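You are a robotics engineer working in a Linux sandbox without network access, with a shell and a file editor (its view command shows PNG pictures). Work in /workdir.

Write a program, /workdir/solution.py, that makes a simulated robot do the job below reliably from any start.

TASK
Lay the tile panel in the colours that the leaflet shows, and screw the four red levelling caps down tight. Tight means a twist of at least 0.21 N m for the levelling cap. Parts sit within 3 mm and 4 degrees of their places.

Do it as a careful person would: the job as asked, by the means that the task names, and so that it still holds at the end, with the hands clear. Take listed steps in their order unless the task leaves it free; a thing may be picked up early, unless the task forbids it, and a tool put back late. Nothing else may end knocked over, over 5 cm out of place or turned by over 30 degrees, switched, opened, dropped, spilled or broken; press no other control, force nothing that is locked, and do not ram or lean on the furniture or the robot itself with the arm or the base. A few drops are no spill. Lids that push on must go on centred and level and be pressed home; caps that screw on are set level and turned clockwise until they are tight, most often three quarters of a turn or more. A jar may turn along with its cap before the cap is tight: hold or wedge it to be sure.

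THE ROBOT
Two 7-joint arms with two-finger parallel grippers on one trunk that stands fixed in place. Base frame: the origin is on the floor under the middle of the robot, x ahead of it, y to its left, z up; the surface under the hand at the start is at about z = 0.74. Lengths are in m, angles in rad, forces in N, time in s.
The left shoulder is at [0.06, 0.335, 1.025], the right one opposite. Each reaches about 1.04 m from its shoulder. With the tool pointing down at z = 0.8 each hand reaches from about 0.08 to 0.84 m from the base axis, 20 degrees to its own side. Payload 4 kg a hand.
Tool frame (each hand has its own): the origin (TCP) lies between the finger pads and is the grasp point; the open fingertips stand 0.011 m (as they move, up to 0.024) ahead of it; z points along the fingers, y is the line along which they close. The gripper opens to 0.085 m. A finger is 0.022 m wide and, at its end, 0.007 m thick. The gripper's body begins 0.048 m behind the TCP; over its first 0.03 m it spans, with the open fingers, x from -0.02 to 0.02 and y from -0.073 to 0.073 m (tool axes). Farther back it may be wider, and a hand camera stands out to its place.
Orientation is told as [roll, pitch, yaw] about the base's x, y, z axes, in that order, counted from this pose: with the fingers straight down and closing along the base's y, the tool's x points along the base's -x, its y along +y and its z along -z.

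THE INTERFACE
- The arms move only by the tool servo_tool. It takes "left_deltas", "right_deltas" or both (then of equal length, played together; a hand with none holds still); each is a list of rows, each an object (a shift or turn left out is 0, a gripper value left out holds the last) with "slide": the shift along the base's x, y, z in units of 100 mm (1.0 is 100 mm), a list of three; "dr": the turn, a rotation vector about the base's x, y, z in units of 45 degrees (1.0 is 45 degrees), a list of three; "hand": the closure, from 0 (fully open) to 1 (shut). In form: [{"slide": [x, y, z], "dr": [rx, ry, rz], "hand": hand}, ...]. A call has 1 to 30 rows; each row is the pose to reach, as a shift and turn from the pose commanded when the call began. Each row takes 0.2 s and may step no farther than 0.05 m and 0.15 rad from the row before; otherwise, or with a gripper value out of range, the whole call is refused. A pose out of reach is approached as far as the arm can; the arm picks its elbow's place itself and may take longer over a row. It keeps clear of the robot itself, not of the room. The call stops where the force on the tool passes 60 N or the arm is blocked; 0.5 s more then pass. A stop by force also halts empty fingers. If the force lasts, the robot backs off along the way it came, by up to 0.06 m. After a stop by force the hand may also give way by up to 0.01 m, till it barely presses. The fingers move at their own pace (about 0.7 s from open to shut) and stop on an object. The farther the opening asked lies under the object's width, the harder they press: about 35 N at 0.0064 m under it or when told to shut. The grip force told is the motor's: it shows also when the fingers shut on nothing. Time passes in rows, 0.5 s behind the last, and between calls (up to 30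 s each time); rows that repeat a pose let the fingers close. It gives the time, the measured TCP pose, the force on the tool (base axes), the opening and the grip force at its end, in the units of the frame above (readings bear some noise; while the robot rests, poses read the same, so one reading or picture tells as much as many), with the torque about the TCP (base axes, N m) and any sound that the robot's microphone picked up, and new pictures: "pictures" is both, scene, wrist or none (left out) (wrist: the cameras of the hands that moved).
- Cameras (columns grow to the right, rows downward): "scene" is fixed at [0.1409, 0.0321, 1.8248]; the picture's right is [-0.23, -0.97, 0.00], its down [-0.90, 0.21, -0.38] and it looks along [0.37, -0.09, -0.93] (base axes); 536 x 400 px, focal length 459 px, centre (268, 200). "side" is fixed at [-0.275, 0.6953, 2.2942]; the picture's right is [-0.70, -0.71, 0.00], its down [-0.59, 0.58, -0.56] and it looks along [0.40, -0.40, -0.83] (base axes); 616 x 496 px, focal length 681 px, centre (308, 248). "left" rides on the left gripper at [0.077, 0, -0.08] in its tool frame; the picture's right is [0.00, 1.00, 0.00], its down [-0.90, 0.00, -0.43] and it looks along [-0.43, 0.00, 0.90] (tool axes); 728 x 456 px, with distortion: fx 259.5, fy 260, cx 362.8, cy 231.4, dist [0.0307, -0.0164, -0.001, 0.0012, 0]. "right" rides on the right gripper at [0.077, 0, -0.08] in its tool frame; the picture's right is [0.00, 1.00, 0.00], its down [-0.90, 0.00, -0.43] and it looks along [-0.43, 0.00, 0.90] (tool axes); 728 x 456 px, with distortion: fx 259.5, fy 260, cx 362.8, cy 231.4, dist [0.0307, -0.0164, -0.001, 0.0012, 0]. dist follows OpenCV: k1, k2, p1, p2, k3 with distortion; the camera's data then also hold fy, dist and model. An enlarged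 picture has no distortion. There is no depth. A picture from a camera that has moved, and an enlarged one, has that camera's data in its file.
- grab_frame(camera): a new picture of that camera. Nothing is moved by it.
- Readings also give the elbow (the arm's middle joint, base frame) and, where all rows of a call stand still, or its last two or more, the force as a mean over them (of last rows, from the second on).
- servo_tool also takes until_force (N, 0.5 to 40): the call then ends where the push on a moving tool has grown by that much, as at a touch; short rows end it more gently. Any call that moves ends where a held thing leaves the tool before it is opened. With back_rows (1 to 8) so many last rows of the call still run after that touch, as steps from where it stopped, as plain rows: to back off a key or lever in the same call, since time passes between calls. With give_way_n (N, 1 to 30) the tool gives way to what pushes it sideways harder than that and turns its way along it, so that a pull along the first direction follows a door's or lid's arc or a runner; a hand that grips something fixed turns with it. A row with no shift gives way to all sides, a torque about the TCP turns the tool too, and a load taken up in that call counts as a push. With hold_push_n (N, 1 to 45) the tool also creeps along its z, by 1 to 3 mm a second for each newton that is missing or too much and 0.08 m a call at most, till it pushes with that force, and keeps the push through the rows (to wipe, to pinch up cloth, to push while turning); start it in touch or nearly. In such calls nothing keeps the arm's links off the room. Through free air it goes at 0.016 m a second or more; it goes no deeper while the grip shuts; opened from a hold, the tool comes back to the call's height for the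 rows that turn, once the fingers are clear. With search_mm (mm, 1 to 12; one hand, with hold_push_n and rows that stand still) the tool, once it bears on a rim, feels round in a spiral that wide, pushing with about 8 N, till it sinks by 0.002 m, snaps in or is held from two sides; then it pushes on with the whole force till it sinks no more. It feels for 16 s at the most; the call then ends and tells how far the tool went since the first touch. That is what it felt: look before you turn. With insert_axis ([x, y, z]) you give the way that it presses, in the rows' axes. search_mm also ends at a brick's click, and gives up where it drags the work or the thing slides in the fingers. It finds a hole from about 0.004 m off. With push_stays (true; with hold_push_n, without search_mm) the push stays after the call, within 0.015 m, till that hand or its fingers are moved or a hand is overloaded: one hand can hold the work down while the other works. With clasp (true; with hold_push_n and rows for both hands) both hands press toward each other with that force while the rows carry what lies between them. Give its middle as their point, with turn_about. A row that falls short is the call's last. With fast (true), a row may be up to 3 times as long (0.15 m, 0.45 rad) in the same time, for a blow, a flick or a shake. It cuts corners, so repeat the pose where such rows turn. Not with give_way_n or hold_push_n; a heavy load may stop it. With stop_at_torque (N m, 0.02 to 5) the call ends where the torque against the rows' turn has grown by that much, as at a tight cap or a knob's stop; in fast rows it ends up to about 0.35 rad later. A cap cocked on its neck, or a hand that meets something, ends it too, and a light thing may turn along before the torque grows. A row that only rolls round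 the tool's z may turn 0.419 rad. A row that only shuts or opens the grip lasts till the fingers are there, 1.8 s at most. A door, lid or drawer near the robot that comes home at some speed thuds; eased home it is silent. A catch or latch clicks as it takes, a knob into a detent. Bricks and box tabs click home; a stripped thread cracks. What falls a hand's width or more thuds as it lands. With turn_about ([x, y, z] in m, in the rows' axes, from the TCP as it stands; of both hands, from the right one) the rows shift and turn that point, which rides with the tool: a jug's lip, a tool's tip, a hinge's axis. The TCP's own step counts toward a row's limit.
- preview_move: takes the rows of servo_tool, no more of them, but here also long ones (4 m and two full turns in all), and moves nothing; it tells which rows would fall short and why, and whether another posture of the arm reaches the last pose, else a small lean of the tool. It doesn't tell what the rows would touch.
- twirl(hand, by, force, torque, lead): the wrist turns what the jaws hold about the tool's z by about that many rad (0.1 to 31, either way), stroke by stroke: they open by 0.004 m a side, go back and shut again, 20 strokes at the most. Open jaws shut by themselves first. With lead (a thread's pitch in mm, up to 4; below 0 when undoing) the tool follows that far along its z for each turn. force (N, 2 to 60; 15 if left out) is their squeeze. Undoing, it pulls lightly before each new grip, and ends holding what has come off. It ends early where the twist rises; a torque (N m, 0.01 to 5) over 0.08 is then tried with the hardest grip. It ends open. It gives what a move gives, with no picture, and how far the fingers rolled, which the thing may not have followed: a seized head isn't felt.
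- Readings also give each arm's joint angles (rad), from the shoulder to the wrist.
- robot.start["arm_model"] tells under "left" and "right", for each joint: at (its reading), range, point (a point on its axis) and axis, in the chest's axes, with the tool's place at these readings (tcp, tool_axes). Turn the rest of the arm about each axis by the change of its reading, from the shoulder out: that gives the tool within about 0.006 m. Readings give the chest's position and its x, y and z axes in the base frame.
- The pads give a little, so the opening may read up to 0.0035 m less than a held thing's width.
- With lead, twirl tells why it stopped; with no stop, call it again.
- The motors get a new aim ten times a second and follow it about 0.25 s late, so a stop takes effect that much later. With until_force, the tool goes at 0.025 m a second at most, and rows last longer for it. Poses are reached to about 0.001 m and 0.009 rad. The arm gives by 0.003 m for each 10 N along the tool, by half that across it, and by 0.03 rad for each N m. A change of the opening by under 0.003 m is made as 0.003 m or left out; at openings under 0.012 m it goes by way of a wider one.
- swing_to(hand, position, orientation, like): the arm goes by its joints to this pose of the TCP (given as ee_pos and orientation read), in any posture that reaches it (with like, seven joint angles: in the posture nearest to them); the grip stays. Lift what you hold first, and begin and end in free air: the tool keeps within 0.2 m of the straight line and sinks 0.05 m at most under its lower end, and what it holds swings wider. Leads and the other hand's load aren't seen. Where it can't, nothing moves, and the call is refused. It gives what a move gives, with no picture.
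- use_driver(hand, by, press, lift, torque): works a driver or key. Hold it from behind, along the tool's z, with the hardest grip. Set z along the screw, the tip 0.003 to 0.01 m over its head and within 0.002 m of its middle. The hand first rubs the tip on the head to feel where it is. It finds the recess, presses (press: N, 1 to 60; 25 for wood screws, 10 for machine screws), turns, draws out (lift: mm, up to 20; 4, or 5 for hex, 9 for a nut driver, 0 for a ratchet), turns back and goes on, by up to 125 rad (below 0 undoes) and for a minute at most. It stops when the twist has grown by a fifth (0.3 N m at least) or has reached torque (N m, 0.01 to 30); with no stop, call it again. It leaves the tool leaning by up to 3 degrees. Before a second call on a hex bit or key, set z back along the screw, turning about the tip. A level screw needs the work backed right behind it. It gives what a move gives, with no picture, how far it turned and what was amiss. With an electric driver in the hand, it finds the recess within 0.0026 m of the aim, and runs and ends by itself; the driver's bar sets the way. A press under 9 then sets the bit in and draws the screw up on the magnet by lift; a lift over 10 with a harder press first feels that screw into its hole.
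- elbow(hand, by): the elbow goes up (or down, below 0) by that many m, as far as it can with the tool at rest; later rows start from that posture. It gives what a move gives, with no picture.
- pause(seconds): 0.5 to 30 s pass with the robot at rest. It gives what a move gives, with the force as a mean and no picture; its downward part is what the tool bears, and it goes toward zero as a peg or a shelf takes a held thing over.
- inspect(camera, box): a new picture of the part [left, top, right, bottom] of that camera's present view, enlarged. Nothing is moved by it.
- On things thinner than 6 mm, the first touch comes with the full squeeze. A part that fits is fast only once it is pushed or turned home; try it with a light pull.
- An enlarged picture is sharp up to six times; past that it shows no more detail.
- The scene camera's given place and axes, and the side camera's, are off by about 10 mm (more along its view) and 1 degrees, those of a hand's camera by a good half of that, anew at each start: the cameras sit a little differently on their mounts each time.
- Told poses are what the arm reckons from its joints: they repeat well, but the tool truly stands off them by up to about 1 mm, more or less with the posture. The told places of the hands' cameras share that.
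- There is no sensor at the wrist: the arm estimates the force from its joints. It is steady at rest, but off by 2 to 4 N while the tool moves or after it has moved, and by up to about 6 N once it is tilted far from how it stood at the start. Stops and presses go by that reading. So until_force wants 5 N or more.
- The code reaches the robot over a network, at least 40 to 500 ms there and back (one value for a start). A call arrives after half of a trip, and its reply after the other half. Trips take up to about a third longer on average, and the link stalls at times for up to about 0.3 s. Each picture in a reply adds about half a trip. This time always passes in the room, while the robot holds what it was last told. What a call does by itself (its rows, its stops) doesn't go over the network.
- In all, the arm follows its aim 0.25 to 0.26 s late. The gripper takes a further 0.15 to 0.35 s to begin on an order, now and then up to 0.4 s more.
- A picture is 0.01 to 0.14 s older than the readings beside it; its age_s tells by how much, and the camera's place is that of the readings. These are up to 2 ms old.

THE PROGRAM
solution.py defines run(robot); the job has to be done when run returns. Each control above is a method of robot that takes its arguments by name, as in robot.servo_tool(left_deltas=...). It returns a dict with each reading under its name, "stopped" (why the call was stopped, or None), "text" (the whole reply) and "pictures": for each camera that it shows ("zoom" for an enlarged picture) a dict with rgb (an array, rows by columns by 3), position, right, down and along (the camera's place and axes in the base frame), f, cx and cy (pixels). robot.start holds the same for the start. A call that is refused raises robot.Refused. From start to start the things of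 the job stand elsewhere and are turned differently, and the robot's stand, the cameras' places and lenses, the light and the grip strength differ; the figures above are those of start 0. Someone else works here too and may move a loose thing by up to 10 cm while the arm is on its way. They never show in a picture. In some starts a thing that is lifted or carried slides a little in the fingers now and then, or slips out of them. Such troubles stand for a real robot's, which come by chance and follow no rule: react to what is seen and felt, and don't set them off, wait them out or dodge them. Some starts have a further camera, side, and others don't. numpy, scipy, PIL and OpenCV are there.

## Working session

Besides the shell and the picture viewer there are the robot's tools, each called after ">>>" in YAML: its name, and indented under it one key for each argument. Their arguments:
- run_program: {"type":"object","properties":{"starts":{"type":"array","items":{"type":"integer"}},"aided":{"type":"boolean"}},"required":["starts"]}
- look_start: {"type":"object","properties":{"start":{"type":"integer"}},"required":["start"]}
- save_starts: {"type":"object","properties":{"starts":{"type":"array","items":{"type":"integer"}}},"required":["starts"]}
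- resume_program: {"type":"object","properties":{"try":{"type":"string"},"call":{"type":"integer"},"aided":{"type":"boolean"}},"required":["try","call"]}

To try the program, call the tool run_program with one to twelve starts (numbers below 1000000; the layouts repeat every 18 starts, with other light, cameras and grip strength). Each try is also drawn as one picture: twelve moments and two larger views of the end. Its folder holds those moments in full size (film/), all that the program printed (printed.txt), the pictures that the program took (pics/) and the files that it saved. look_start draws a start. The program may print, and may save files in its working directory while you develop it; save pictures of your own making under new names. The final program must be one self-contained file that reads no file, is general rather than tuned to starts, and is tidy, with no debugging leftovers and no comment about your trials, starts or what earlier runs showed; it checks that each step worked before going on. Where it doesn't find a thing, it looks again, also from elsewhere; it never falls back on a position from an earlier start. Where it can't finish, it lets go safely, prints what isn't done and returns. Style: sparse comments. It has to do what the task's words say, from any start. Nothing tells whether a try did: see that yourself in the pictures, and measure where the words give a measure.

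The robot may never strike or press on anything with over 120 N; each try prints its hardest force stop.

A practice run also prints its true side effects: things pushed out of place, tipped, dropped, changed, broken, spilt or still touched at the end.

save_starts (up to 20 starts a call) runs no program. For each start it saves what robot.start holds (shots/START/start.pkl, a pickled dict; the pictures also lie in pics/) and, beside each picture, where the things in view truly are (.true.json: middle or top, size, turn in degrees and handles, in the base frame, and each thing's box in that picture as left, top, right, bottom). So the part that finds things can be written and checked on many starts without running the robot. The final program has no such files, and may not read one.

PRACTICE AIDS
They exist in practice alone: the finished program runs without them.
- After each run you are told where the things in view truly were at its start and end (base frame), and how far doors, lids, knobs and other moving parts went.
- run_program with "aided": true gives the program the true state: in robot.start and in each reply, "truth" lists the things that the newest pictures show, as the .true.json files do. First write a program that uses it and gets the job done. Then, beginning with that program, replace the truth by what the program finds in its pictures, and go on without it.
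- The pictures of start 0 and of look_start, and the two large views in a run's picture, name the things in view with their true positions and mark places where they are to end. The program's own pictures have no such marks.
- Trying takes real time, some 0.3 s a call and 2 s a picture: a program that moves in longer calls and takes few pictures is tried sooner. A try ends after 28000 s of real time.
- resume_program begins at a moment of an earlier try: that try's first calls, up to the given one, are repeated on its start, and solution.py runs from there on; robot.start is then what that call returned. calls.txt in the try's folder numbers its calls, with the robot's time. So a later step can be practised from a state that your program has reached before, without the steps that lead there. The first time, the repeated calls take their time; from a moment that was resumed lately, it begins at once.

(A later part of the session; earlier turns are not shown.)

>>> run_program:
  starts: [2000,2043,2056,2060,2079]
  aided: true

```text
start 2000: the program ran to its end; ended at 802 s after 395 calls; force stops 0; side effects: none; picture: runs/034_start2000/film.png
truly, at the start (base frame, m): tile backer board middle [0.57, 0.098, 0.763], turned -61.0 degrees; green wall tile middle [0.504, 0.42, 0.755], turned -90.0 degrees; white wall tile middle [0.674, 0.479, 0.755], turned 79.0 degrees; white half tile middle [0.515, -0.277, 0.755], turned -90.0 degrees; yellow wall tile middle [0.448, -0.248, 0.755], turned 88.0 degrees; green half tile middle [0.515, -0.181, 0.755], turned -90.0 degrees; white wall tile middle [0.406, 0.388, 0.755], turned -116.0 degrees; green wall tile middle [0.576, 0.42, 0.755], turned -90.0 degrees; blue border tile middle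 [0.575, -0.228, 0.755], turned -90.0 degrees; blue border tile middle [0.632, -0.306, 0.755], turned 89.0 degrees; levelling cap middle [0.62, -0.171, 0.761], turned -176.0 degrees; levelling cap middle [0.678, -0.203, 0.761], turned -90.0 degrees; levelling cap middle [0.678, -0.251, 0.761], turned -90.0 degrees; levelling cap middle [0.678, -0.299, 0.761], turned -90.0 degrees; small tile board middle [0.558, -0.228, 0.744], turned -90.0 degrees; long tile board middle [0.54, 0.42, 0.744], turned -90.0 degrees
truly, at the end (base frame, m): tile backer board middle [0.57, 0.098, 0.763], turned -61.0 degrees; green wall tile middle [0.484, 0.134, 0.767], turned -61.0 degrees; white wall tile middle [0.554, 0.007, 0.767], turned 118.0 degrees; white half tile middle [0.511, 0.19, 0.767], turned -61.0 degrees; yellow wall tile middle [0.563, 0.094, 0.767], turned 119.0 degrees; green half tile middle [0.616, -0.001, 0.767], turned -61.0 degrees; white wall tile middle [0.572, 0.182, 0.767], turned -61.0 degrees; green wall tile middle [0.641, 0.055, 0.767], turned 119.0 degrees; blue border tile middle [0.675, 0.073, 0.767], turned -61.0 degrees; blue border tile middle [0.605, 0.2, 0.767], turned -61.0 degrees; levelling cap middle [0.62, -0.171, 0.761], turned -176.0 degrees; levelling cap middle [0.678, -0.203, 0.761], turned -90.0 degrees; levelling cap middle [0.678, -0.251, 0.761], turned -90.0 degrees; levelling cap middle [0.678, -0.299, 0.761], turned -90.0 degrees; long tile board middle [0.54, 0.42, 0.744], turned -90.0 degrees; small tile board middle [0.558, -0.228, 0.744], turned -90.0 degrees
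truly, parts that move: work light switch turns from -10 (shut) to 10 (open) degrees: -10 at the start, -10 to -10 on the way, -10 at the end
review True
clock 802 real 944 views 76 drops 3

start 2043: the program ran to its end; ended at 1002 s after 504 calls; force stops 0; side effects: none; picture: runs/034_start2043/film.png
truly, at the start (base frame, m): tile backer board middle [0.577, -0.055, 0.763], turned 95.0 degrees; green wall tile middle [0.473, 0.287, 0.755], turned -93.0 degrees; white wall tile middle [0.632, 0.348, 0.755], turned -97.0 degrees; white half tile middle [0.423, -0.33, 0.755], turned -64.0 degrees; yellow wall tile middle [0.418, -0.467, 0.755], turned 63.0 degrees; green half tile middle [0.513, -0.345, 0.755], turned -90.0 degrees; white wall tile middle [0.401, 0.29, 0.755], turned -93.0 degrees; green wall tile middle [0.545, 0.283, 0.755], turned -93.0 degrees; blue border tile middle [0.573, -0.393, 0.755], turned -90.0 degrees; blue border tile middle [0.62, -0.393, 0.755], turned -90.0 degrees; levelling cap middle [0.676, -0.321, 0.761], turned -90.0 degrees; levelling cap middle [0.508, -0.459, 0.761], turned -105.0 degrees; levelling cap middle [0.676, -0.417, 0.761], turned -90.0 degrees; levelling cap middle [0.676, -0.465, 0.761], turned -90.0 degrees; small tile board middle [0.556, -0.393, 0.744], turned -90.0 degrees; tile leaflet middle [0.858, 0.05, 0.873], turned -95.0 degrees
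truly, at the end (base frame, m): tile backer board middle [0.577, -0.055, 0.763], turned 95.0 degrees; green wall tile middle [0.642, -0.122, 0.767], turned -85.0 degrees; white wall tile middle [0.542, -0.131, 0.767], turned -85.0 degrees; white half tile middle [0.595, -0.163, 0.767], turned -85.0 degrees; yellow wall tile middle [0.585, -0.054, 0.767], turned 95.0 degrees; green half tile middle [0.575, 0.054, 0.767], turned -85.0 degrees; white wall tile middle [0.628, 0.022, 0.767], turned -85.0 degrees; green wall tile middle [0.528, 0.014, 0.767], turned -85.0 degrees; blue border tile middle [0.385, 0.0, 0.746], turned -90.0 degrees; blue border tile middle [0.49, -0.174, 0.77], turned -163.0 degrees; levelling cap middle [0.676, -0.321, 0.761], turned -90.0 degrees; levelling cap middle [0.508, -0.459, 0.761], turned -105.0 degrees; levelling cap middle [0.676, -0.417, 0.761], turned -90.0 degrees; levelling cap middle [0.676, -0.465, 0.761], turned -90.0 degrees; small tile board middle [0.556, -0.393, 0.744], turned -90.0 degrees; long tile board middle [0.509, 0.285, 0.744], turned -93.0 degrees
Stuck the blue border tile would not go into its place
clock 1002 real 1258 views 99 drops 2

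start 2056: the program ran to its end; ended at 984 s after 423 calls; force stops 0; side effects: none; picture: runs/034_start2056/film.png
truly, at the start (base frame, m): tile backer board middle [0.596, 0.007, 0.763], turned -163.0 degrees; green wall tile middle [0.56, 0.315, 0.755], turned -98.0 degrees; white wall tile middle [0.729, 0.368, 0.755], turned -112.0 degrees; white half tile middle [0.527, -0.385, 0.755], turned -94.0 degrees; yellow wall tile middle [0.458, -0.333, 0.755], turned -94.0 degrees; green half tile middle [0.533, -0.29, 0.755], turned -94.0 degrees; white wall tile middle [0.488, 0.325, 0.755], turned -98.0 degrees; green wall tile middle [0.631, 0.305, 0.755], turned -98.0 degrees; blue border tile middle [0.59, -0.341, 0.755], turned -94.0 degrees; blue border tile middle [0.637, -0.345, 0.755], turned -94.0 degrees; levelling cap middle [0.698, -0.277, 0.761], turned -94.0 degrees; levelling cap middle [0.694, -0.324, 0.761], turned -94.0 degrees; levelling cap middle [0.691, -0.372, 0.761], turned -94.0 degrees; levelling cap middle [0.678, -0.439, 0.761], turned 43.0 degrees; small tile board middle [0.573, -0.34, 0.744], turned -94.0 degrees; long tile board middle [0.595, 0.31, 0.744], turned -98.0 degrees
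truly, at the end (base frame, m): tile backer board middle [0.596, 0.007, 0.763], turned -163.0 degrees; green wall tile middle [0.648, 0.084, 0.767], turned 18.0 degrees; white wall tile middle [0.677, -0.011, 0.767], turned -163.0 degrees; white half tile middle [0.697, 0.047, 0.767], turned 18.0 degrees; yellow wall tile middle [0.593, 0.015, 0.767], turned 17.0 degrees; green half tile middle [0.489, -0.018, 0.767], turned 18.0 degrees; white wall tile middle [0.509, 0.041, 0.767], turned -162.0 degrees; green wall tile middle [0.539, -0.054, 0.767], turned -163.0 degrees; blue border tile middle [0.689, -0.047, 0.767], turned 17.0 degrees; blue border tile middle [0.55, -0.091, 0.767], turned 17.0 degrees; levelling cap middle [0.698, -0.277, 0.761], turned -94.0 degrees; levelling cap middle [0.694, -0.324, 0.761], turned -94.0 degrees; levelling cap middle [0.691, -0.372, 0.761], turned -94.0 degrees; levelling cap middle [0.678, -0.439, 0.761], turned 43.0 degrees; small tile board middle [0.573, -0.34, 0.744], turned -94.0 degrees; long tile board middle [0.595, 0.31, 0.744], turned -98.0 degrees
review True
clock 984 real 1123 views 79 drops 3

start 2060: the program ran to its end; ended at 790 s after 382 calls; force stops 0; side effects: none; picture: runs/034_start2060/film.png
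truly, at the start (base frame, m): tile backer board middle [0.479, -0.01, 0.763], turned -168.0 degrees; green wall tile middle [0.488, 0.34, 0.755], turned -67.0 degrees; white wall tile middle [0.621, 0.396, 0.755], turned -67.0 degrees; white half tile middle [0.447, -0.335, 0.755], turned -85.0 degrees; yellow wall tile middle [0.371, -0.293, 0.755], turned -85.0 degrees; green half tile middle [0.438, -0.239, 0.755], turned -85.0 degrees; white wall tile middle [0.397, 0.347, 0.755], turned -74.0 degrees; green wall tile middle [0.555, 0.368, 0.755], turned -67.0 degrees; blue border tile middle [0.502, -0.281, 0.755], turned -85.0 degrees; blue border tile middle [0.549, -0.277, 0.755], turned -85.0 degrees; levelling cap middle [0.598, -0.2, 0.761], turned -85.0 degrees; levelling cap middle [0.603, -0.248, 0.761], turned -85.0 degrees; levelling cap middle [0.607, -0.296, 0.761], turned -85.0 degrees; levelling cap middle [0.606, -0.366, 0.761], turned 147.0 degrees; small tile board middle [0.485, -0.283, 0.744], turned -85.0 degrees; long tile board middle [0.521, 0.354, 0.744], turned -67.0 degrees
truly, at the end (base frame, m): tile backer board middle [0.479, -0.01, 0.763], turned -168.0 degrees; green wall tile middle [0.416, -0.065, 0.767], turned -168.0 degrees; white wall tile middle [0.396, 0.032, 0.767], turned -168.0 degrees; white half tile middle [0.584, 0.02, 0.767], turned 12.0 degrees; yellow wall tile middle [0.477, -0.002, 0.767], turned 11.0 degrees; green half tile middle [0.371, -0.024, 0.767], turned 12.0 degrees; white wall tile middle [0.558, -0.036, 0.767], turned -168.0 degrees; green wall tile middle [0.538, 0.061, 0.767], turned 12.0 degrees; blue border tile middle [0.566, -0.073, 0.767], turned 11.0 degrees; blue border tile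 middle [0.424, -0.103, 0.767], turned 12.0 degrees; levelling cap middle [0.598, -0.2, 0.761], turned -85.0 degrees; levelling cap middle [0.602, -0.248, 0.761], turned -85.0 degrees; levelling cap middle [0.607, -0.296, 0.761], turned -85.0 degrees; levelling cap middle [0.606, -0.366, 0.761], turned 147.0 degrees; long tile board middle [0.521, 0.354, 0.744], turned -67.0 degrees; small tile board middle [0.485, -0.283, 0.744], turned -85.0 degrees
review True
clock 790 real 959 views 73 drops 3

start 2079: the program ran to its end; ended at 439 s after 188 calls; force stops 0; side effects: none; picture: runs/034_start2079/film.png
truly, at the start (base frame, m): tile backer board middle [0.577, -0.055, 0.763], turned 95.0 degrees; green wall tile middle [0.473, 0.287, 0.755], turned -93.0 degrees; white wall tile middle [0.632, 0.348, 0.755], turned -97.0 degrees; white half tile middle [0.423, -0.33, 0.755], turned -64.0 degrees; yellow wall tile middle [0.418, -0.467, 0.755], turned 63.0 degrees; green half tile middle [0.513, -0.345, 0.755], turned -90.0 degrees; white wall tile middle [0.401, 0.29, 0.755], turned -93.0 degrees; green wall tile middle [0.545, 0.283, 0.755], turned -93.0 degrees; blue border tile middle [0.573, -0.393, 0.755], turned -90.0 degrees; blue border tile middle [0.62, -0.393, 0.755], turned -90.0 degrees; levelling cap middle [0.676, -0.321, 0.761], turned -90.0 degrees; levelling cap middle [0.508, -0.459, 0.761], turned -105.0 degrees; levelling cap middle [0.676, -0.417, 0.761], turned -90.0 degrees; levelling cap middle [0.676, -0.465, 0.761], turned -90.0 degrees; small tile board middle [0.556, -0.393, 0.744], turned -90.0 degrees; tile leaflet middle [0.858, 0.051, 0.873], turned -95.0 degrees
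truly, at the end (base frame, m): tile backer board middle [0.577, -0.055, 0.763], turned 95.0 degrees; green wall tile middle [0.642, -0.121, 0.767], turned -85.0 degrees; white wall tile middle [0.632, 0.348, 0.755], turned -97.0 degrees; white half tile middle [0.595, -0.162, 0.767], turned -85.0 degrees; yellow wall tile middle [0.552, -0.098, 0.791], turned 158.0 degrees; green half tile middle [0.513, -0.345, 0.755], turned -90.0 degrees; white wall tile middle [0.628, 0.023, 0.767], turned -85.0 degrees; green wall tile middle [0.545, 0.283, 0.755], turned -93.0 degrees; blue border tile middle [0.573, -0.393, 0.755], turned -90.0 degrees; blue border tile middle [0.62, -0.393, 0.755], turned -90.0 degrees; levelling cap middle [0.676, -0.321, 0.761], turned -90.0 degrees; levelling cap middle [0.508, -0.459, 0.761], turned -105.0 degrees; levelling cap middle [0.676, -0.417, 0.761], turned -90.0 degrees; levelling cap middle [0.676, -0.465, 0.761], turned -90.0 degrees; small tile board middle [0.556, -0.393, 0.744], turned -90.0 degrees; long tile board middle [0.509, 0.285, 0.744], turned -93.0 degrees
Stuck no yellow long tile could be picked up
clock 439 real 549 views 54 drops 1
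```

```bash
cd /workdir; cat build.sh; wc -l src/*.py; ls runs 2>/dev/null | tail -5; ls
```

```text
#!/bin/bash
cd /workdir
cat src/*.py > solution.py
[ "$1" = final ] || cat dev/dbg.py >> solution.py
python3 -c "import ast;ast.parse(open('solution.py').read())" && wc -l solution.py
  240 src/a_model.py
  249 src/b_vision.py
  131 src/c_find.py
   65 src/d_leaflet.py
  139 src/e_arm.py
  673 src/f_job.py
 1497 total
034_start2000
034_start2043
034_start2056
034_start2060
034_start2079
build.sh
dev
pics
runs
shots
solution.py
src
src_020
src_024
start0
tl.py
tl.txt
v
```

```bash
cd /workdir; cat src/a_model.py src/b_vision.py
```

```text
"""Lay the tile panel that the leaflet shows and screw its four levelling caps down tight."""
import copy
import itertools
from collections import namedtuple

import cv2
import numpy as np
from scipy.optimize import least_squares
from scipy.spatial.transform import Rotation

# Poses are 4 x 4 matrices. A part's origin is the middle of its top, x along its length.
# A tile that lies face down is 'cream'. A border tile on its side is an 'edge', with y toward the glaze.
# The board's origin is the middle of the plate's top, x along the batten, y away from it.
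TABLE_Z = 0.74
SUPPLY_TOP = 0.009
PLATE_TOP = 0.021
PLATE_HALF = np.array([0.162, 0.108])
BATTEN_Y, BATTEN_WIDTH, BATTEN_TOP = -0.099, 0.018, 0.005
STUD_TOP, SPACER_TOP, GLAZE = 0.026, 0.006, 0.0078
TOPPLED, LYING = 0.75, 1.71
PITCH, LOBE, FREE_TURNS, TORQUE = 0.0015, np.pi / 3, 3.5, 0.3
STUDS = [(0.0, -0.0325), (-0.0725, 0.0175), (0.0725, 0.0175), (0.0, 0.0675)]
SIZES = {'long': (0.14, 0.045, 0.012), 'half': (0.0675, 0.045, 0.012),
         'border': (0.14, 0.02, 0.012), 'edge': (0.14, 0.012, 0.02), 'cap': (0.033, 0.033, 0.025),
         'board': (0.33, 0.216, PLATE_TOP), 'stud': (0.005, 0.005, STUD_TOP)}
SEATS = [('long', -0.0725, -0.0575), ('long', 0.0725, -0.0575),
         ('half', -0.10875, -0.0075), ('long', 0.0, -0.0075), ('half', 0.10875, -0.0075),
         ('long', -0.0725, 0.0425), ('long', 0.0725, 0.0425),
         ('border', -0.0725, 0.08), ('border', 0.0725, 0.08)]
SPACERS = [(s * x, y, False) for s in (-1, 1) for x in (0.04, 0.092, 0.128)
           for y in (-0.0825, -0.0325, 0.0175, 0.0675, 0.0925)]
SPACERS += [(s * 0.145, y, True) for s in (-1, 1) for y in (-0.0575, -0.0075, 0.0425, 0.08)]
SPACERS += [(0.0, -0.0575, True), (0.0, 0.0425, True), (-0.0725, -0.0075, True), (0.0725, -0.0075, True)]
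TILE_COLOURS = ('green', 'white', 'yellow', 'blue')
SHAPES = {'green': ('long', 'half'), 'white': ('long', 'half'), 'yellow': ('long',), 'blue': ('border', 'edge'),
          'red': ('cap',), 'cream': ('long', 'half', 'border')}

# The leaflet's inks as shares of the paper's red, green and blue.
INKS = {'green': (0.56, 0.6, 0.42), 'white': (0.83, 0.81, 0.75), 'yellow': (0.75, 0.58, 0.29), 'blue': (0.29, 0.35, 0.45)}

# Mixes of red, green and blue that are higher on a thing than on what lies around it.
KEYS = {'green': (-0.7, 1.5, -0.4), 'white': (0.0, 0.1, 0.7), 'yellow': (0.7, 0.5, -0.5),
        'blue': (-0.8, 0.0, 1.0), 'red': (0.7, -0.7, 0.0), 'hole': (-0.8, 0.0, 0.0),
        'cream': (0.1, 0.1, 0.5), 'spacer': (0.25, 0.3, 0.25), 'plate': (-1.2, 0.0, 1.0)}

# The hand's frame is at the tool point, z up the wrist, x away from the camera.
FULL_OPENING = 0.085
WRIST = 0.31
REACH = 0.728
HAND_OUTLINE = [(-0.1, -0.045, 0.06), (-0.1, 0.045, 0.06), (0, -0.07, 0.04), (0, 0.07, 0.04), (0.05, 0, 0.08)]
LEAFLET_LEAN = 0.36
SQUEEZE = 0.0075
HOVER = 0.038
MOST_LEAN = 0.96
TIPPING = 0.74

# The stretch of table between the arms where parts are handed over.
MAP_MIDDLE, MAP_HALF, MAP_STEP = (0.55, 0.0), (0.3, 0.35), 0.003

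Solid = namedtuple('Solid', 'points key')


class Stuck(Exception):
    """The job cannot go on."""


class Dropped(Exception):
    """A part has left the fingers."""


def transform(rotation, position):
    pose = np.eye(4)
    pose[:3, :3], pose[:3, 3] = rotation, position
    return pose


def at(x=0.0, y=0.0, z=0.0, yaw=0.0):
    return transform(Rotation.from_euler('z', yaw).as_matrix(), (x, y, z))


def nudge(step):
    return transform(Rotation.from_rotvec(step[3:]).as_matrix(), step[:3])


def pitched(angle):
    return nudge([0, 0, 0, 0, angle, 0])


def rolled_over(angle):
    return nudge([0, 0, 0, angle, 0, 0])


def pitch_of(pose):
    return np.arctan2(pose[0, 2], pose[2, 2])


def step_of(pose):
    return np.r_[pose[:3, 3], Rotation.from_matrix(pose[:3, :3]).as_rotvec()]


def apply(pose, points):
    return np.asarray(points) @ pose[:3, :3].T + pose[:3, 3]


def wrap(angle, period=2 * np.pi):
    return (angle + period / 2) % period - period / 2


def yaw_of(pose):
    return np.arctan2(pose[1, 0] - pose[0, 1], pose[0, 0] + pose[1, 1])


def tilt_of(pose):
    return np.arccos(np.clip(pose[2, 2], -1, 1))


def heading_of(pose):
    """The direction in which a pose leans."""
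    return np.arctan2(pose[1, 2], pose[0, 2])


def levelled(pose):
    return at(*pose[:3, 3], yaw_of(pose))


def apart(a, b):
    return np.linalg.norm(a[:2, 3] - b[:2, 3])


def box(xs, ys, zs):
    return np.array(list(itertools.product(xs, ys, zs)))


def bevelled(xs, ys, depth, bevel):
    inward = np.array([bevel, -bevel])
    return np.vstack([box(xs, ys, (-depth, -bevel)), box(xs + inward, ys + inward, (0,))])


def drum(radius, heights, sides=24):
    turn = np.arange(sides) * 2 * np.pi / sides
    return np.array([(radius * np.cos(a), radius * np.sin(a), z) for a in turn for z in heights])


def moved(solids, pose):
    return [Solid(apply(pose, s.points), s.key) for s in solids]


class Part:
    def __init__(self, colour, shape, pose, share=0.0):
        self.colour, self.shape, self.pose, self.share = colour, shape, pose, share
        self.size = np.array(SIZES[shape])
        self.girth = 0.0245 if shape == 'cap' else self.size[1]

    def __str__(self):
        return 'levelling cap' if self.shape == 'cap' else f'{self.colour} {self.shape} tile'

    def like(self, other):
        return (self.colour, self.shape) == (other.colour, other.shape)

    def served_by(self, other):
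        """Whether the other part is like this one, or may prove so once it is turned face up."""
        return self.like(other) or (other.colour, other.shape) in (('cream', self.shape), (self.colour, 'edge'))

    def placed(self, pose, share=0.0):
        return Part(self.colour, self.shape, pose, share)

    def within(self, frame):
        return self.placed(frame @ self.pose, self.share)

    def top(self):
        """Points spread over the part's top."""
        return apply(self.pose, box(np.linspace(-0.35, 0.35, 5), (-0.25, 0.25), (0,)) * self.size)

    def overlaps(self, other):
        return max((self.clearance(other.top()) <= 0).mean(), (other.clearance(self.top()) <= 0).mean()) > 0.4

    def cover(self):
        """A solid that hides the part and its rim."""
        xs, ys = np.outer(self.size[:2] / 2 + 0.002, (-1, 1))
        return Solid(apply(self.pose, box(xs, ys, (-self.size[2], 0.001))), None)

    def solids(self):
        if self.shape == 'cap':
            flange = np.vstack([drum(0.0165, (-0.025, -0.023)), drum(0.0115, (-0.017,))])
            hole = [Solid(drum(0.0022, (0,), 8), 'hole')] if tilt_of(self.pose) < TOPPLED else []
            return [Solid(flange, 'red'), Solid(drum(0.0121, (-0.017, 0)), 'red')] + hole
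        xs, ys = np.outer(self.size[:2] / 2 - (0.0005, 0.0002), (-1, 1))
        if self.shape == 'edge':
            seam = ys[1] - GLAZE
            return [Solid(box(xs, (ys[0], seam), (-0.001, 0)), 'cream'), Solid(box(xs, (seam, ys[1]), (-0.001, 0)), self.colour)]
        return [Solid(bevelled(xs, ys, 0.001, 0.0006), self.colour)]

    def flanks(self):
        """A tile with its glazed sides, which merge with the top where the light falls on them."""
        xs, ys = np.outer(self.size[:2] / 2, (-1, 1))
        if self.shape == 'edge':
            return [Solid(box(xs, (ys[1] - 0.001, ys[1]), (-self.size[2], 0)), self.colour)] + self.solids()
        return [Solid(bevelled(xs, ys, 0.006, 0.0012), self.colour)]

    def clearance(self, points):
        """How far the points lie from the part's footprint."""
        local = apply(np.linalg.inv(levelled(self.pose)), points)[..., :2]
        if self.shape == 'cap':
            return np.linalg.norm(local, axis=-1) - self.size[0] / 2
        return np.linalg.norm(np.maximum(abs(local) - self.size[:2] / 2, 0), axis=-1)


def board_solids(laid):
    """The board and the parts on it. A solid without a key only hides what is behind it."""
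    x, y = np.outer(PLATE_HALF, (-1, 1))
    solids = [Solid(bevelled(x, (BATTEN_Y, y[1] + 0.0007), 0.009, 0.0012), 'plate'),
              Solid(box(1.02 * x, (y[0], y[0] + BATTEN_WIDTH), (-0.009, BATTEN_TOP)), None)]
    for u, v, across in SPACERS:
        ends = (-0.006, 0.006) if across else (-0.007, 0.007)
        ridge = np.vstack([box(ends, (-0.002, 0.002), (0, 0.003)), box(ends, (-0.0003, 0.0003), (SPACER_TOP,))])
        bare = all(part.clearance([u, v, 0]) > 0.004 for part in laid)
        solids.append(Solid(apply(at(u, v, 0, across * np.pi / 2), ridge), 'spacer' if bare else None))
    for part in laid:
        if part.shape != 'cap':
            solids += moved(part.solids(), part.pose)
    solids += [Solid(drum(0.0025, (0, STUD_TOP), 6) + (u, v, 0), None) for u, v in STUDS]
    solids += [Solid(apply(part.pose, drum(0.018, (-0.025, 0.002), 12)), None) for part in laid if part.shape == 'cap']
    return solids


def fingertip(width):
    """How far the fingertips stand ahead of the tool point at this opening."""
    return np.interp(width, (0, 0.02, 0.03, 0.045, 0.065, 0.085), (0.0237, 0.024, 0.0235, 0.0218, 0.0177, 0.011))


def gripper_solids(width):
    tip = -fingertip(width)
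    shapes = [box((-0.017, 0.02), (-0.05, 0.05), (0.047, 0.07))]
    for side in (-1, 1):
        shapes.append(box((-0.012, 0.012), side * (width / 2 + np.array([-0.001, 0.009])), (tip - 0.001, tip + 0.04)))
        shapes.append(np.vstack([box((-0.015, 0.015), side * (width / 2 + np.array([0.004, 0.018])), (tip + 0.032,)),
                                 box((-0.016, 0.02), side * (width / 4 + np.array([0.005, 0.048])), (0.038, 0.06))]))
    return [Solid(points, None) for points in shapes]


def ramp(value, width):
    return np.clip(value / width + 0.5, 0, 1)


def colour_maps(rgb):
    """How much each pixel of a white-balanced picture looks like each material, 0 to 1."""
    log = np.log(rgb + 2)
    warm, cool = log[..., 0] - log[..., 1], log[..., 2] - log[..., 1]
    bright = rgb.mean(-1)
    lit = ramp(bright - 35, 20)
    wood = ramp(warm - 0.05, 0.04) * ramp(0.33 - warm, 0.1) * ramp(-0.04 - cool, 0.04) * ramp(cool + 0.33, 0.08) * lit
    level = np.median(bright[wood > 0.5]) if (wood > 0.5).sum() > 100 else 110
    grey = ramp(cool - warm + 0.11, 0.06) * ramp(0.2 + warm - cool, 0.1) * ramp(cool + 0.09, 0.05)
    pale = ramp(bright - min(1.35 * level, 190), 20)
    ochre = ramp(warm - 0.55 * cool - 0.165, 0.04)
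    clay = ramp(0.21 + cool - warm, 0.04) * ramp(0.1 + warm - cool, 0.04) * ramp(warm + 0.005, 0.03)
    return {'green': ramp(0.02 - warm, 0.05) * ramp(-0.08 - cool, 0.05) * (1 - ochre) * lit,
            'yellow': ramp(-0.31 - cool, 0.08) * ochre * ramp(0.36 - warm, 0.1) * ramp(bright - level, 20),
            'blue': ramp(cool - warm - 0.22, 0.14) * lit,
            'red': ramp(warm - 0.42, 0.2) * ramp(cool + 0.45, 0.1) * ramp(rgb[..., 0] - 50, 30),
            'cream': clay * ramp(bright - min(1.2 * level, 180), 20),
            'white': grey * pale, 'plate': grey * (1 - pale) * lit, 'wood': wood}


class View:
    """A hand camera's picture, undistorted and white-balanced, with the hand's pose at that moment."""

    def __init__(self, picture, arm):
        self.arm, self.hand = arm, arm.measured()
        self.hiding = moved(gripper_solids(arm.width()), self.hand)
        if arm.mount is None:
            told = transform(np.array([picture[k] for k in ('right', 'down', 'along')]).T, picture['position'])
            arm.mount = np.linalg.inv(self.hand) @ told
        self.focal = np.array([picture['f'], picture.get('fy', picture['f'])])
        self.centre = np.array([picture['cx'], picture['cy']])
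        self.raw = picture['rgb'].astype(np.float32)
        self.shape = self.raw.shape[:2]
        if picture.get('dist') is not None:
            lens = np.array([[self.focal[0], 0, self.centre[0]], [0, self.focal[1], self.centre[1]], [0, 0, 1]])
            maps = cv2.initUndistortRectifyMap(lens, np.array(picture['dist']), None, lens, self.shape[::-1], cv2.CV_32FC1)
            self.raw = cv2.remap(self.raw, *maps, cv2.INTER_CUBIC, borderMode=cv2.BORDER_REPLICATE).clip(0, 255)

    @property
    def rgb(self):
        return self.raw / self.arm.cast

    @property
    def camera(self):
        return self.hand @ self.arm.mount

    def behind(self, parts):
        """The same picture without what these parts cover."""
        view = copy.copy(self)
        view.hiding = self.hiding + [part.cover() for part in parts]
        return view

    def pixels(self, points):
        return points[..., :2] / np.maximum(points[..., 2:], 1e-3) * self.focal + self.centre

    def contour(self, points):
        """The corners of a convex solid's silhouette, in order. All points are in the camera's frame."""
        near = 0.015
        front, back = points[points[:, 2] > near], points[points[:, 2] <= near]
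        if len(front) < 2:
            return front[:0]
        cuts = [a + (b - a) * (a[2] - near) / (a[2] - b[2]) for a in front for b in back]
        points = np.vstack([front] + cuts)
        return points[cv2.convexHull(self.pixels(points).astype(np.float32), returnPoints=False).ravel()]

    def paint(self, solids):
        """A map of which solid shows at each pixel, later ones on top, and each solid's contour."""
        labels = np.full(self.shape, -1, np.int32)
        solids = moved(solids + self.hiding, np.linalg.inv(self.camera))
        contours = [self.contour(s.points) for s in solids]
        for index, contour in enumerate(contours):
            if len(contour) > 2:
                cv2.fillConvexPoly(labels, np.round(self.pixels(contour) * 4).astype(np.int32), index, shift=2)
        return labels, contours

    def share(self, mask, points):
        """The share of the points that fall on a mask of the picture."""
        where = self.pixels(apply(np.linalg.inv(self.camera), points)).astype(np.float32)
        return cv2.remap(mask.astype(np.uint8), where[None], None, cv2.INTER_NEAREST).mean()

    def washes_out(self, part):
        return self.share(self.raw[..., 1] > 248, part.top()) > 0.3

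    def shows_back(self, tile):
        """Whether a pale tile shows the cream of its back rather than a white glaze."""
        rgb, seen = self.overhead(tile.pose, tile.size[:2] * 0.35, 0.003)
        red, _, blue = rgb[seen].sum(axis=0)
        return tile.shape == 'border' or red > 1.075 * blue

    def takes_in(self, part):
        """Whether all of a part at this pose would be in sight, and near enough to be made out."""
        ends = apply(part.pose, box((-1, 1), (0,), (0,)) * (part.size[0] / 2 + 0.008))
        sights = self.camera[:3, 3] - ends
        return self.share(self.paint([])[0] < 0, ends) == 1 and np.all(np.linalg.norm(sights, axis=1) < 1.75 * sights[:, 2])

    def overhead(self, frame, half, step):
        """The picture laid onto the frame's xy plane (columns along x), and a map of what was in sight."""
        xs, ys = (np.arange(-round(h / step), round(h / step) + 1) * step for h in half)
        grid = np.stack(np.broadcast_arrays(xs, ys[:, None], 0.0), -1)
        points = apply(np.linalg.inv(self.camera) @ frame, grid)
        where = self.pixels(points).astype(np.float32)
        free = (self.paint([])[0] < 0).astype(np.uint8)
        seen = (cv2.remap(free, where, None, cv2.INTER_NEAREST) > 0) & (points[..., 2] > 0.02)
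        camera = apply(np.linalg.inv(frame), self.camera[:3, 3])
        seen &= np.linalg.norm(grid - camera, axis=-1) < 2.1 * abs(camera[2])
        rgb = cv2.GaussianBlur(np.minimum(self.rgb, 255 / self.arm.cast.max()), (0, 0), 0.6)
        return cv2.remap(rgb, where, None, cv2.INTER_LINEAR) * seen[..., None], seen

    def edges(self, solids, pose, spread):
        """Match the solids' silhouettes with edges in the picture.

        Returns points on the solids, the planes through the camera in which their edges were seen,
        weights, and how many points should have been in sight.
        """
        labels, contours = self.paint(moved(solids, pose))
        rows = []
        for index, (solid, contour) in enumerate(zip(solids, contours)):
            if solid.key is None or len(contour) < 3:
                continue
            for a, b in zip(contour, np.roll(contour, -1, 0)):
                run = np.diff(self.pixels(np.array([a, b])), axis=0)[0]
                if np.hypot(*run) > 2:
                    count = int(np.clip(np.linalg.norm(b - a) / 0.003, 1, 80))
                    rows += [(*(a + (b - a) * (k + 0.5) / count), *run / np.hypot(*run), index, count) for k in range(count)]
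        rows = np.array(rows).reshape(-1, 7)
        where = self.pixels(rows[:, :3])
        inside = np.all((where > 8) & (where < np.array(self.shape[::-1]) - 9), axis=1)
        rows, where = rows[inside], where[inside]
        outward, owner = rows[:, [4, 3]] * (1, -1), rows[:, 5].astype(int)
        keys = np.array([s.key or '' for s in solids] + [''] * (len(contours) - len(solids) + 1))
        clear = np.ones(len(rows), bool)
        for offset in (-1.5, 2, 4):
            other = labels[tuple(np.round(where + offset * outward).astype(int).T[::-1])]
            clear &= (other <= owner) & ((offset < 0) | (keys[other] != 'red') | (keys[owner] != 'red'))
        rows, where, outward, owner = rows[clear], where[clear], outward[clear], owner[clear]
        if not len(rows):
            return np.zeros((0, 3)), np.zeros((0, 3)), np.zeros(0), 0

        window = np.maximum(spread * self.focal[0] / rows[:, 2], 0.8)
        offsets = np.arange(-2 * int(2.5 * window.max() + 4), 2 * int(2.5 * window.max() + 4) + 1) / 2
        line = where[:, None] + outward[:, None] * offsets[:, None]
        rgb = self.rgb
        profile = sum(cv2.remap(rgb, (line + k * rows[:, None, 3:5]).astype(np.float32), None, cv2.INTER_LINEAR,
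                                borderMode=cv2.BORDER_REPLICATE) for k in (-0.8, 0, 0.8)) / 3
        signal = np.einsum('ijk,ik->ij', profile, np.array([KEYS[k] for k in keys[owner]]))
        fall = -2 * np.gradient(cv2.GaussianBlur(signal, (9, 1), 1.3), axis=1)
        peaks = (fall > np.roll(fall, 1, 1)) & (fall >= np.roll(fall, -1, 1))
        best = np.argmax((fall * peaks * np.exp(-0.5 * (offsets / window[:, None]) ** 2))[:, 1:-1], axis=1) + 1
        before, peak, after = (fall[np.arange(len(best)), best + k] for k in (-1, 0, 1))
        shift = offsets[best] + 0.25 * (before - after) / np.minimum(before - 2 * peak + after, -1e-6)
        found = (peak > 3) & (abs(shift) < 2.5 * window)

        rays = np.c_[(where + outward * shift[:, None] - self.centre) / self.focal, np.ones(len(rows))]
        planes = np.cross(rays, np.c_[rows[:, 3:5], np.zeros(len(rows))])
        planes /= np.linalg.norm(planes, axis=1)[:, None]
        weights = np.minimum(peak / 10, 1) / np.sqrt(rows[:, 6]) * np.minimum(0.15 / rows[:, 2], 1) ** 2
        points = apply(np.linalg.inv(pose) @ self.camera, rows[:, :3])
        return points[found], planes[found], weights[found], len(rows)

    def fit(self, solids, guess, slack, spread):
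        """Refine a pose, given its slack (x, y, z, roll, pitch, yaw). Returns it with the share of edges that agree."""
        step, stiffness = np.zeros(6), np.diag((0.0005 / np.array(slack)) ** 2)
        into_camera = np.linalg.inv(self.camera) @ guess
        for spread in np.geomspace(spread, 0.0005, 5):
            points, planes, weights, expected = self.edges(solids, guess @ nudge(step), spread)
            if len(points) < 8:
                return guess, 0.0
            for _ in range(4):
                pose = into_camera @ nudge(step)
                miss = np.sum(apply(pose, points) * planes, axis=1)
                normals = planes @ pose[:3, :3]
                slope = np.c_[normals, np.cross(points, normals)]
                weighted = slope.T * weights / (1 + (miss / spread) ** 2)
                change = np.linalg.solve(weighted @ slope + stiffness, -weighted @ miss - stiffness @ step)
                step = step_of(nudge(step) @ nudge(change))
        placed = apply(into_camera @ nudge(step), points)
        miss = np.sum(placed * planes, axis=1) / np.maximum(0.0008, 1.1 * placed[:, 2] / self.focal[0])
        return guess @ nudge(step), np.exp(-miss ** 2).sum() / expected


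def best_match(picture, pattern, yaws):
    """Where and at which yaw a pattern correlates best: score, offset from the middle in pixels, yaw."""
    size = int(np.hypot(*pattern.shape[:2])) | 1
    middle = (np.array(pattern.shape[1::-1]) - 1) / 2
    best = (-np.inf, None, None)
    for yaw in yaws:
        turn = cv2.getRotationMatrix2D(tuple(middle), -np.degrees(yaw), 1)
        turn[:, 2] += size // 2 - middle
        scores = cv2.matchTemplate(picture, cv2.warpAffine(pattern, turn, (size, size)), cv2.TM_CCORR)
        _, score, _, corner = cv2.minMaxLoc(scores)
        if score > best[0]:
            best = (score, corner - (np.array(scores.shape[::-1]) - 1) / 2, yaw)
    return best


def board_pattern(laid, step):
    """The board from above in three layers: plate, spacers, laid tiles."""
    half = PLATE_HALF + 0.015
    xs, ys = (np.arange(-round(h / step), round(h / step) + 1) * step for h in half)
    grid = np.stack(np.broadcast_arrays(xs, ys[:, None], 0.0), -1)
    plate = (abs(xs) < PLATE_HALF[0]) & ((ys > BATTEN_Y + BATTEN_WIDTH / 2) & (ys < PLATE_HALF[1]))[:, None]
    tiles = sum((part.clearance(grid) <= 0 for part in laid), np.zeros(plate.shape)) > 0
    spacers = np.zeros(plate.shape)
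    for u, v, across in SPACERS:
        reach = (0.0025, 0.006) if across else (0.007, 0.0025)
        spacers += np.exp(-((grid[..., 0] - u) / reach[0]) ** 2 - ((grid[..., 1] - v) / reach[1]) ** 2)
    layers = [np.where(plate & ~tiles, 1.0, -1.0), 40 * spacers * ~tiles, 2.0 * tiles]
    return (np.dstack(layers) / plate.size).astype(np.float32)


def find_board(view, around, radius, laid):
    """The board's rough pose within the radius around a pose at the plate's height."""
    pose = at(*around[:3, 3])
    for step, reach, yaws in ((0.003, radius, np.arange(0, 360, 3)), (0.0012, 0.01, np.arange(-3, 3.1, 0.5))):
        half = np.linalg.norm(PLATE_HALF + 0.02) + reach
        rgb, seen = view.overhead(pose @ at(z=0.003), (half, half), step)
        maps = colour_maps(rgb)
        grey = rgb.min(-1)
        ground = cv2.morphologyEx(grey, cv2.MORPH_OPEN, np.ones((int(0.012 / step) | 1,) * 2, np.uint8))
        specks = np.clip((grey - ground) / (ground + 20) * 2, 0, 1) * (ground > 25)
        tiles = np.clip(sum(maps[colour] for colour in TILE_COLOURS), 0, 1)
        layers = np.dstack([2 * maps['plate'] - 1, specks, 2 * tiles - 1]) * seen[..., None]
        _, offset, yaw = best_match(layers.astype(np.float32), board_pattern(laid, step), np.radians(yaws))
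        pose = pose @ at(*offset * step, 0, yaw)
    return pose


def calibrate(views, poses):
    """The camera's true place on the hand and the board's pose, from several views of the board."""
    solids = board_solids([])
    matches = [view.edges(solids, pose, 0.0005) for view, pose in zip(views, poses)]
    start = levelled(poses[0])

    def unpack(x):
        return views[0].arm.mount @ nudge(x[:6]), start @ at(*x[6:])

    def misses(x):
        mount, board = unpack(x)
        found = [np.sum(apply(np.linalg.inv(view.hand @ mount) @ board, points) * planes, axis=1) * np.sqrt(weights)
                 for view, (points, planes, weights, _) in zip(views, matches)]
        return np.concatenate(found)

    return unpack(least_squares(misses, np.zeros(10), loss='soft_l1', f_scale=0.0002, x_scale=0.01).x)
```

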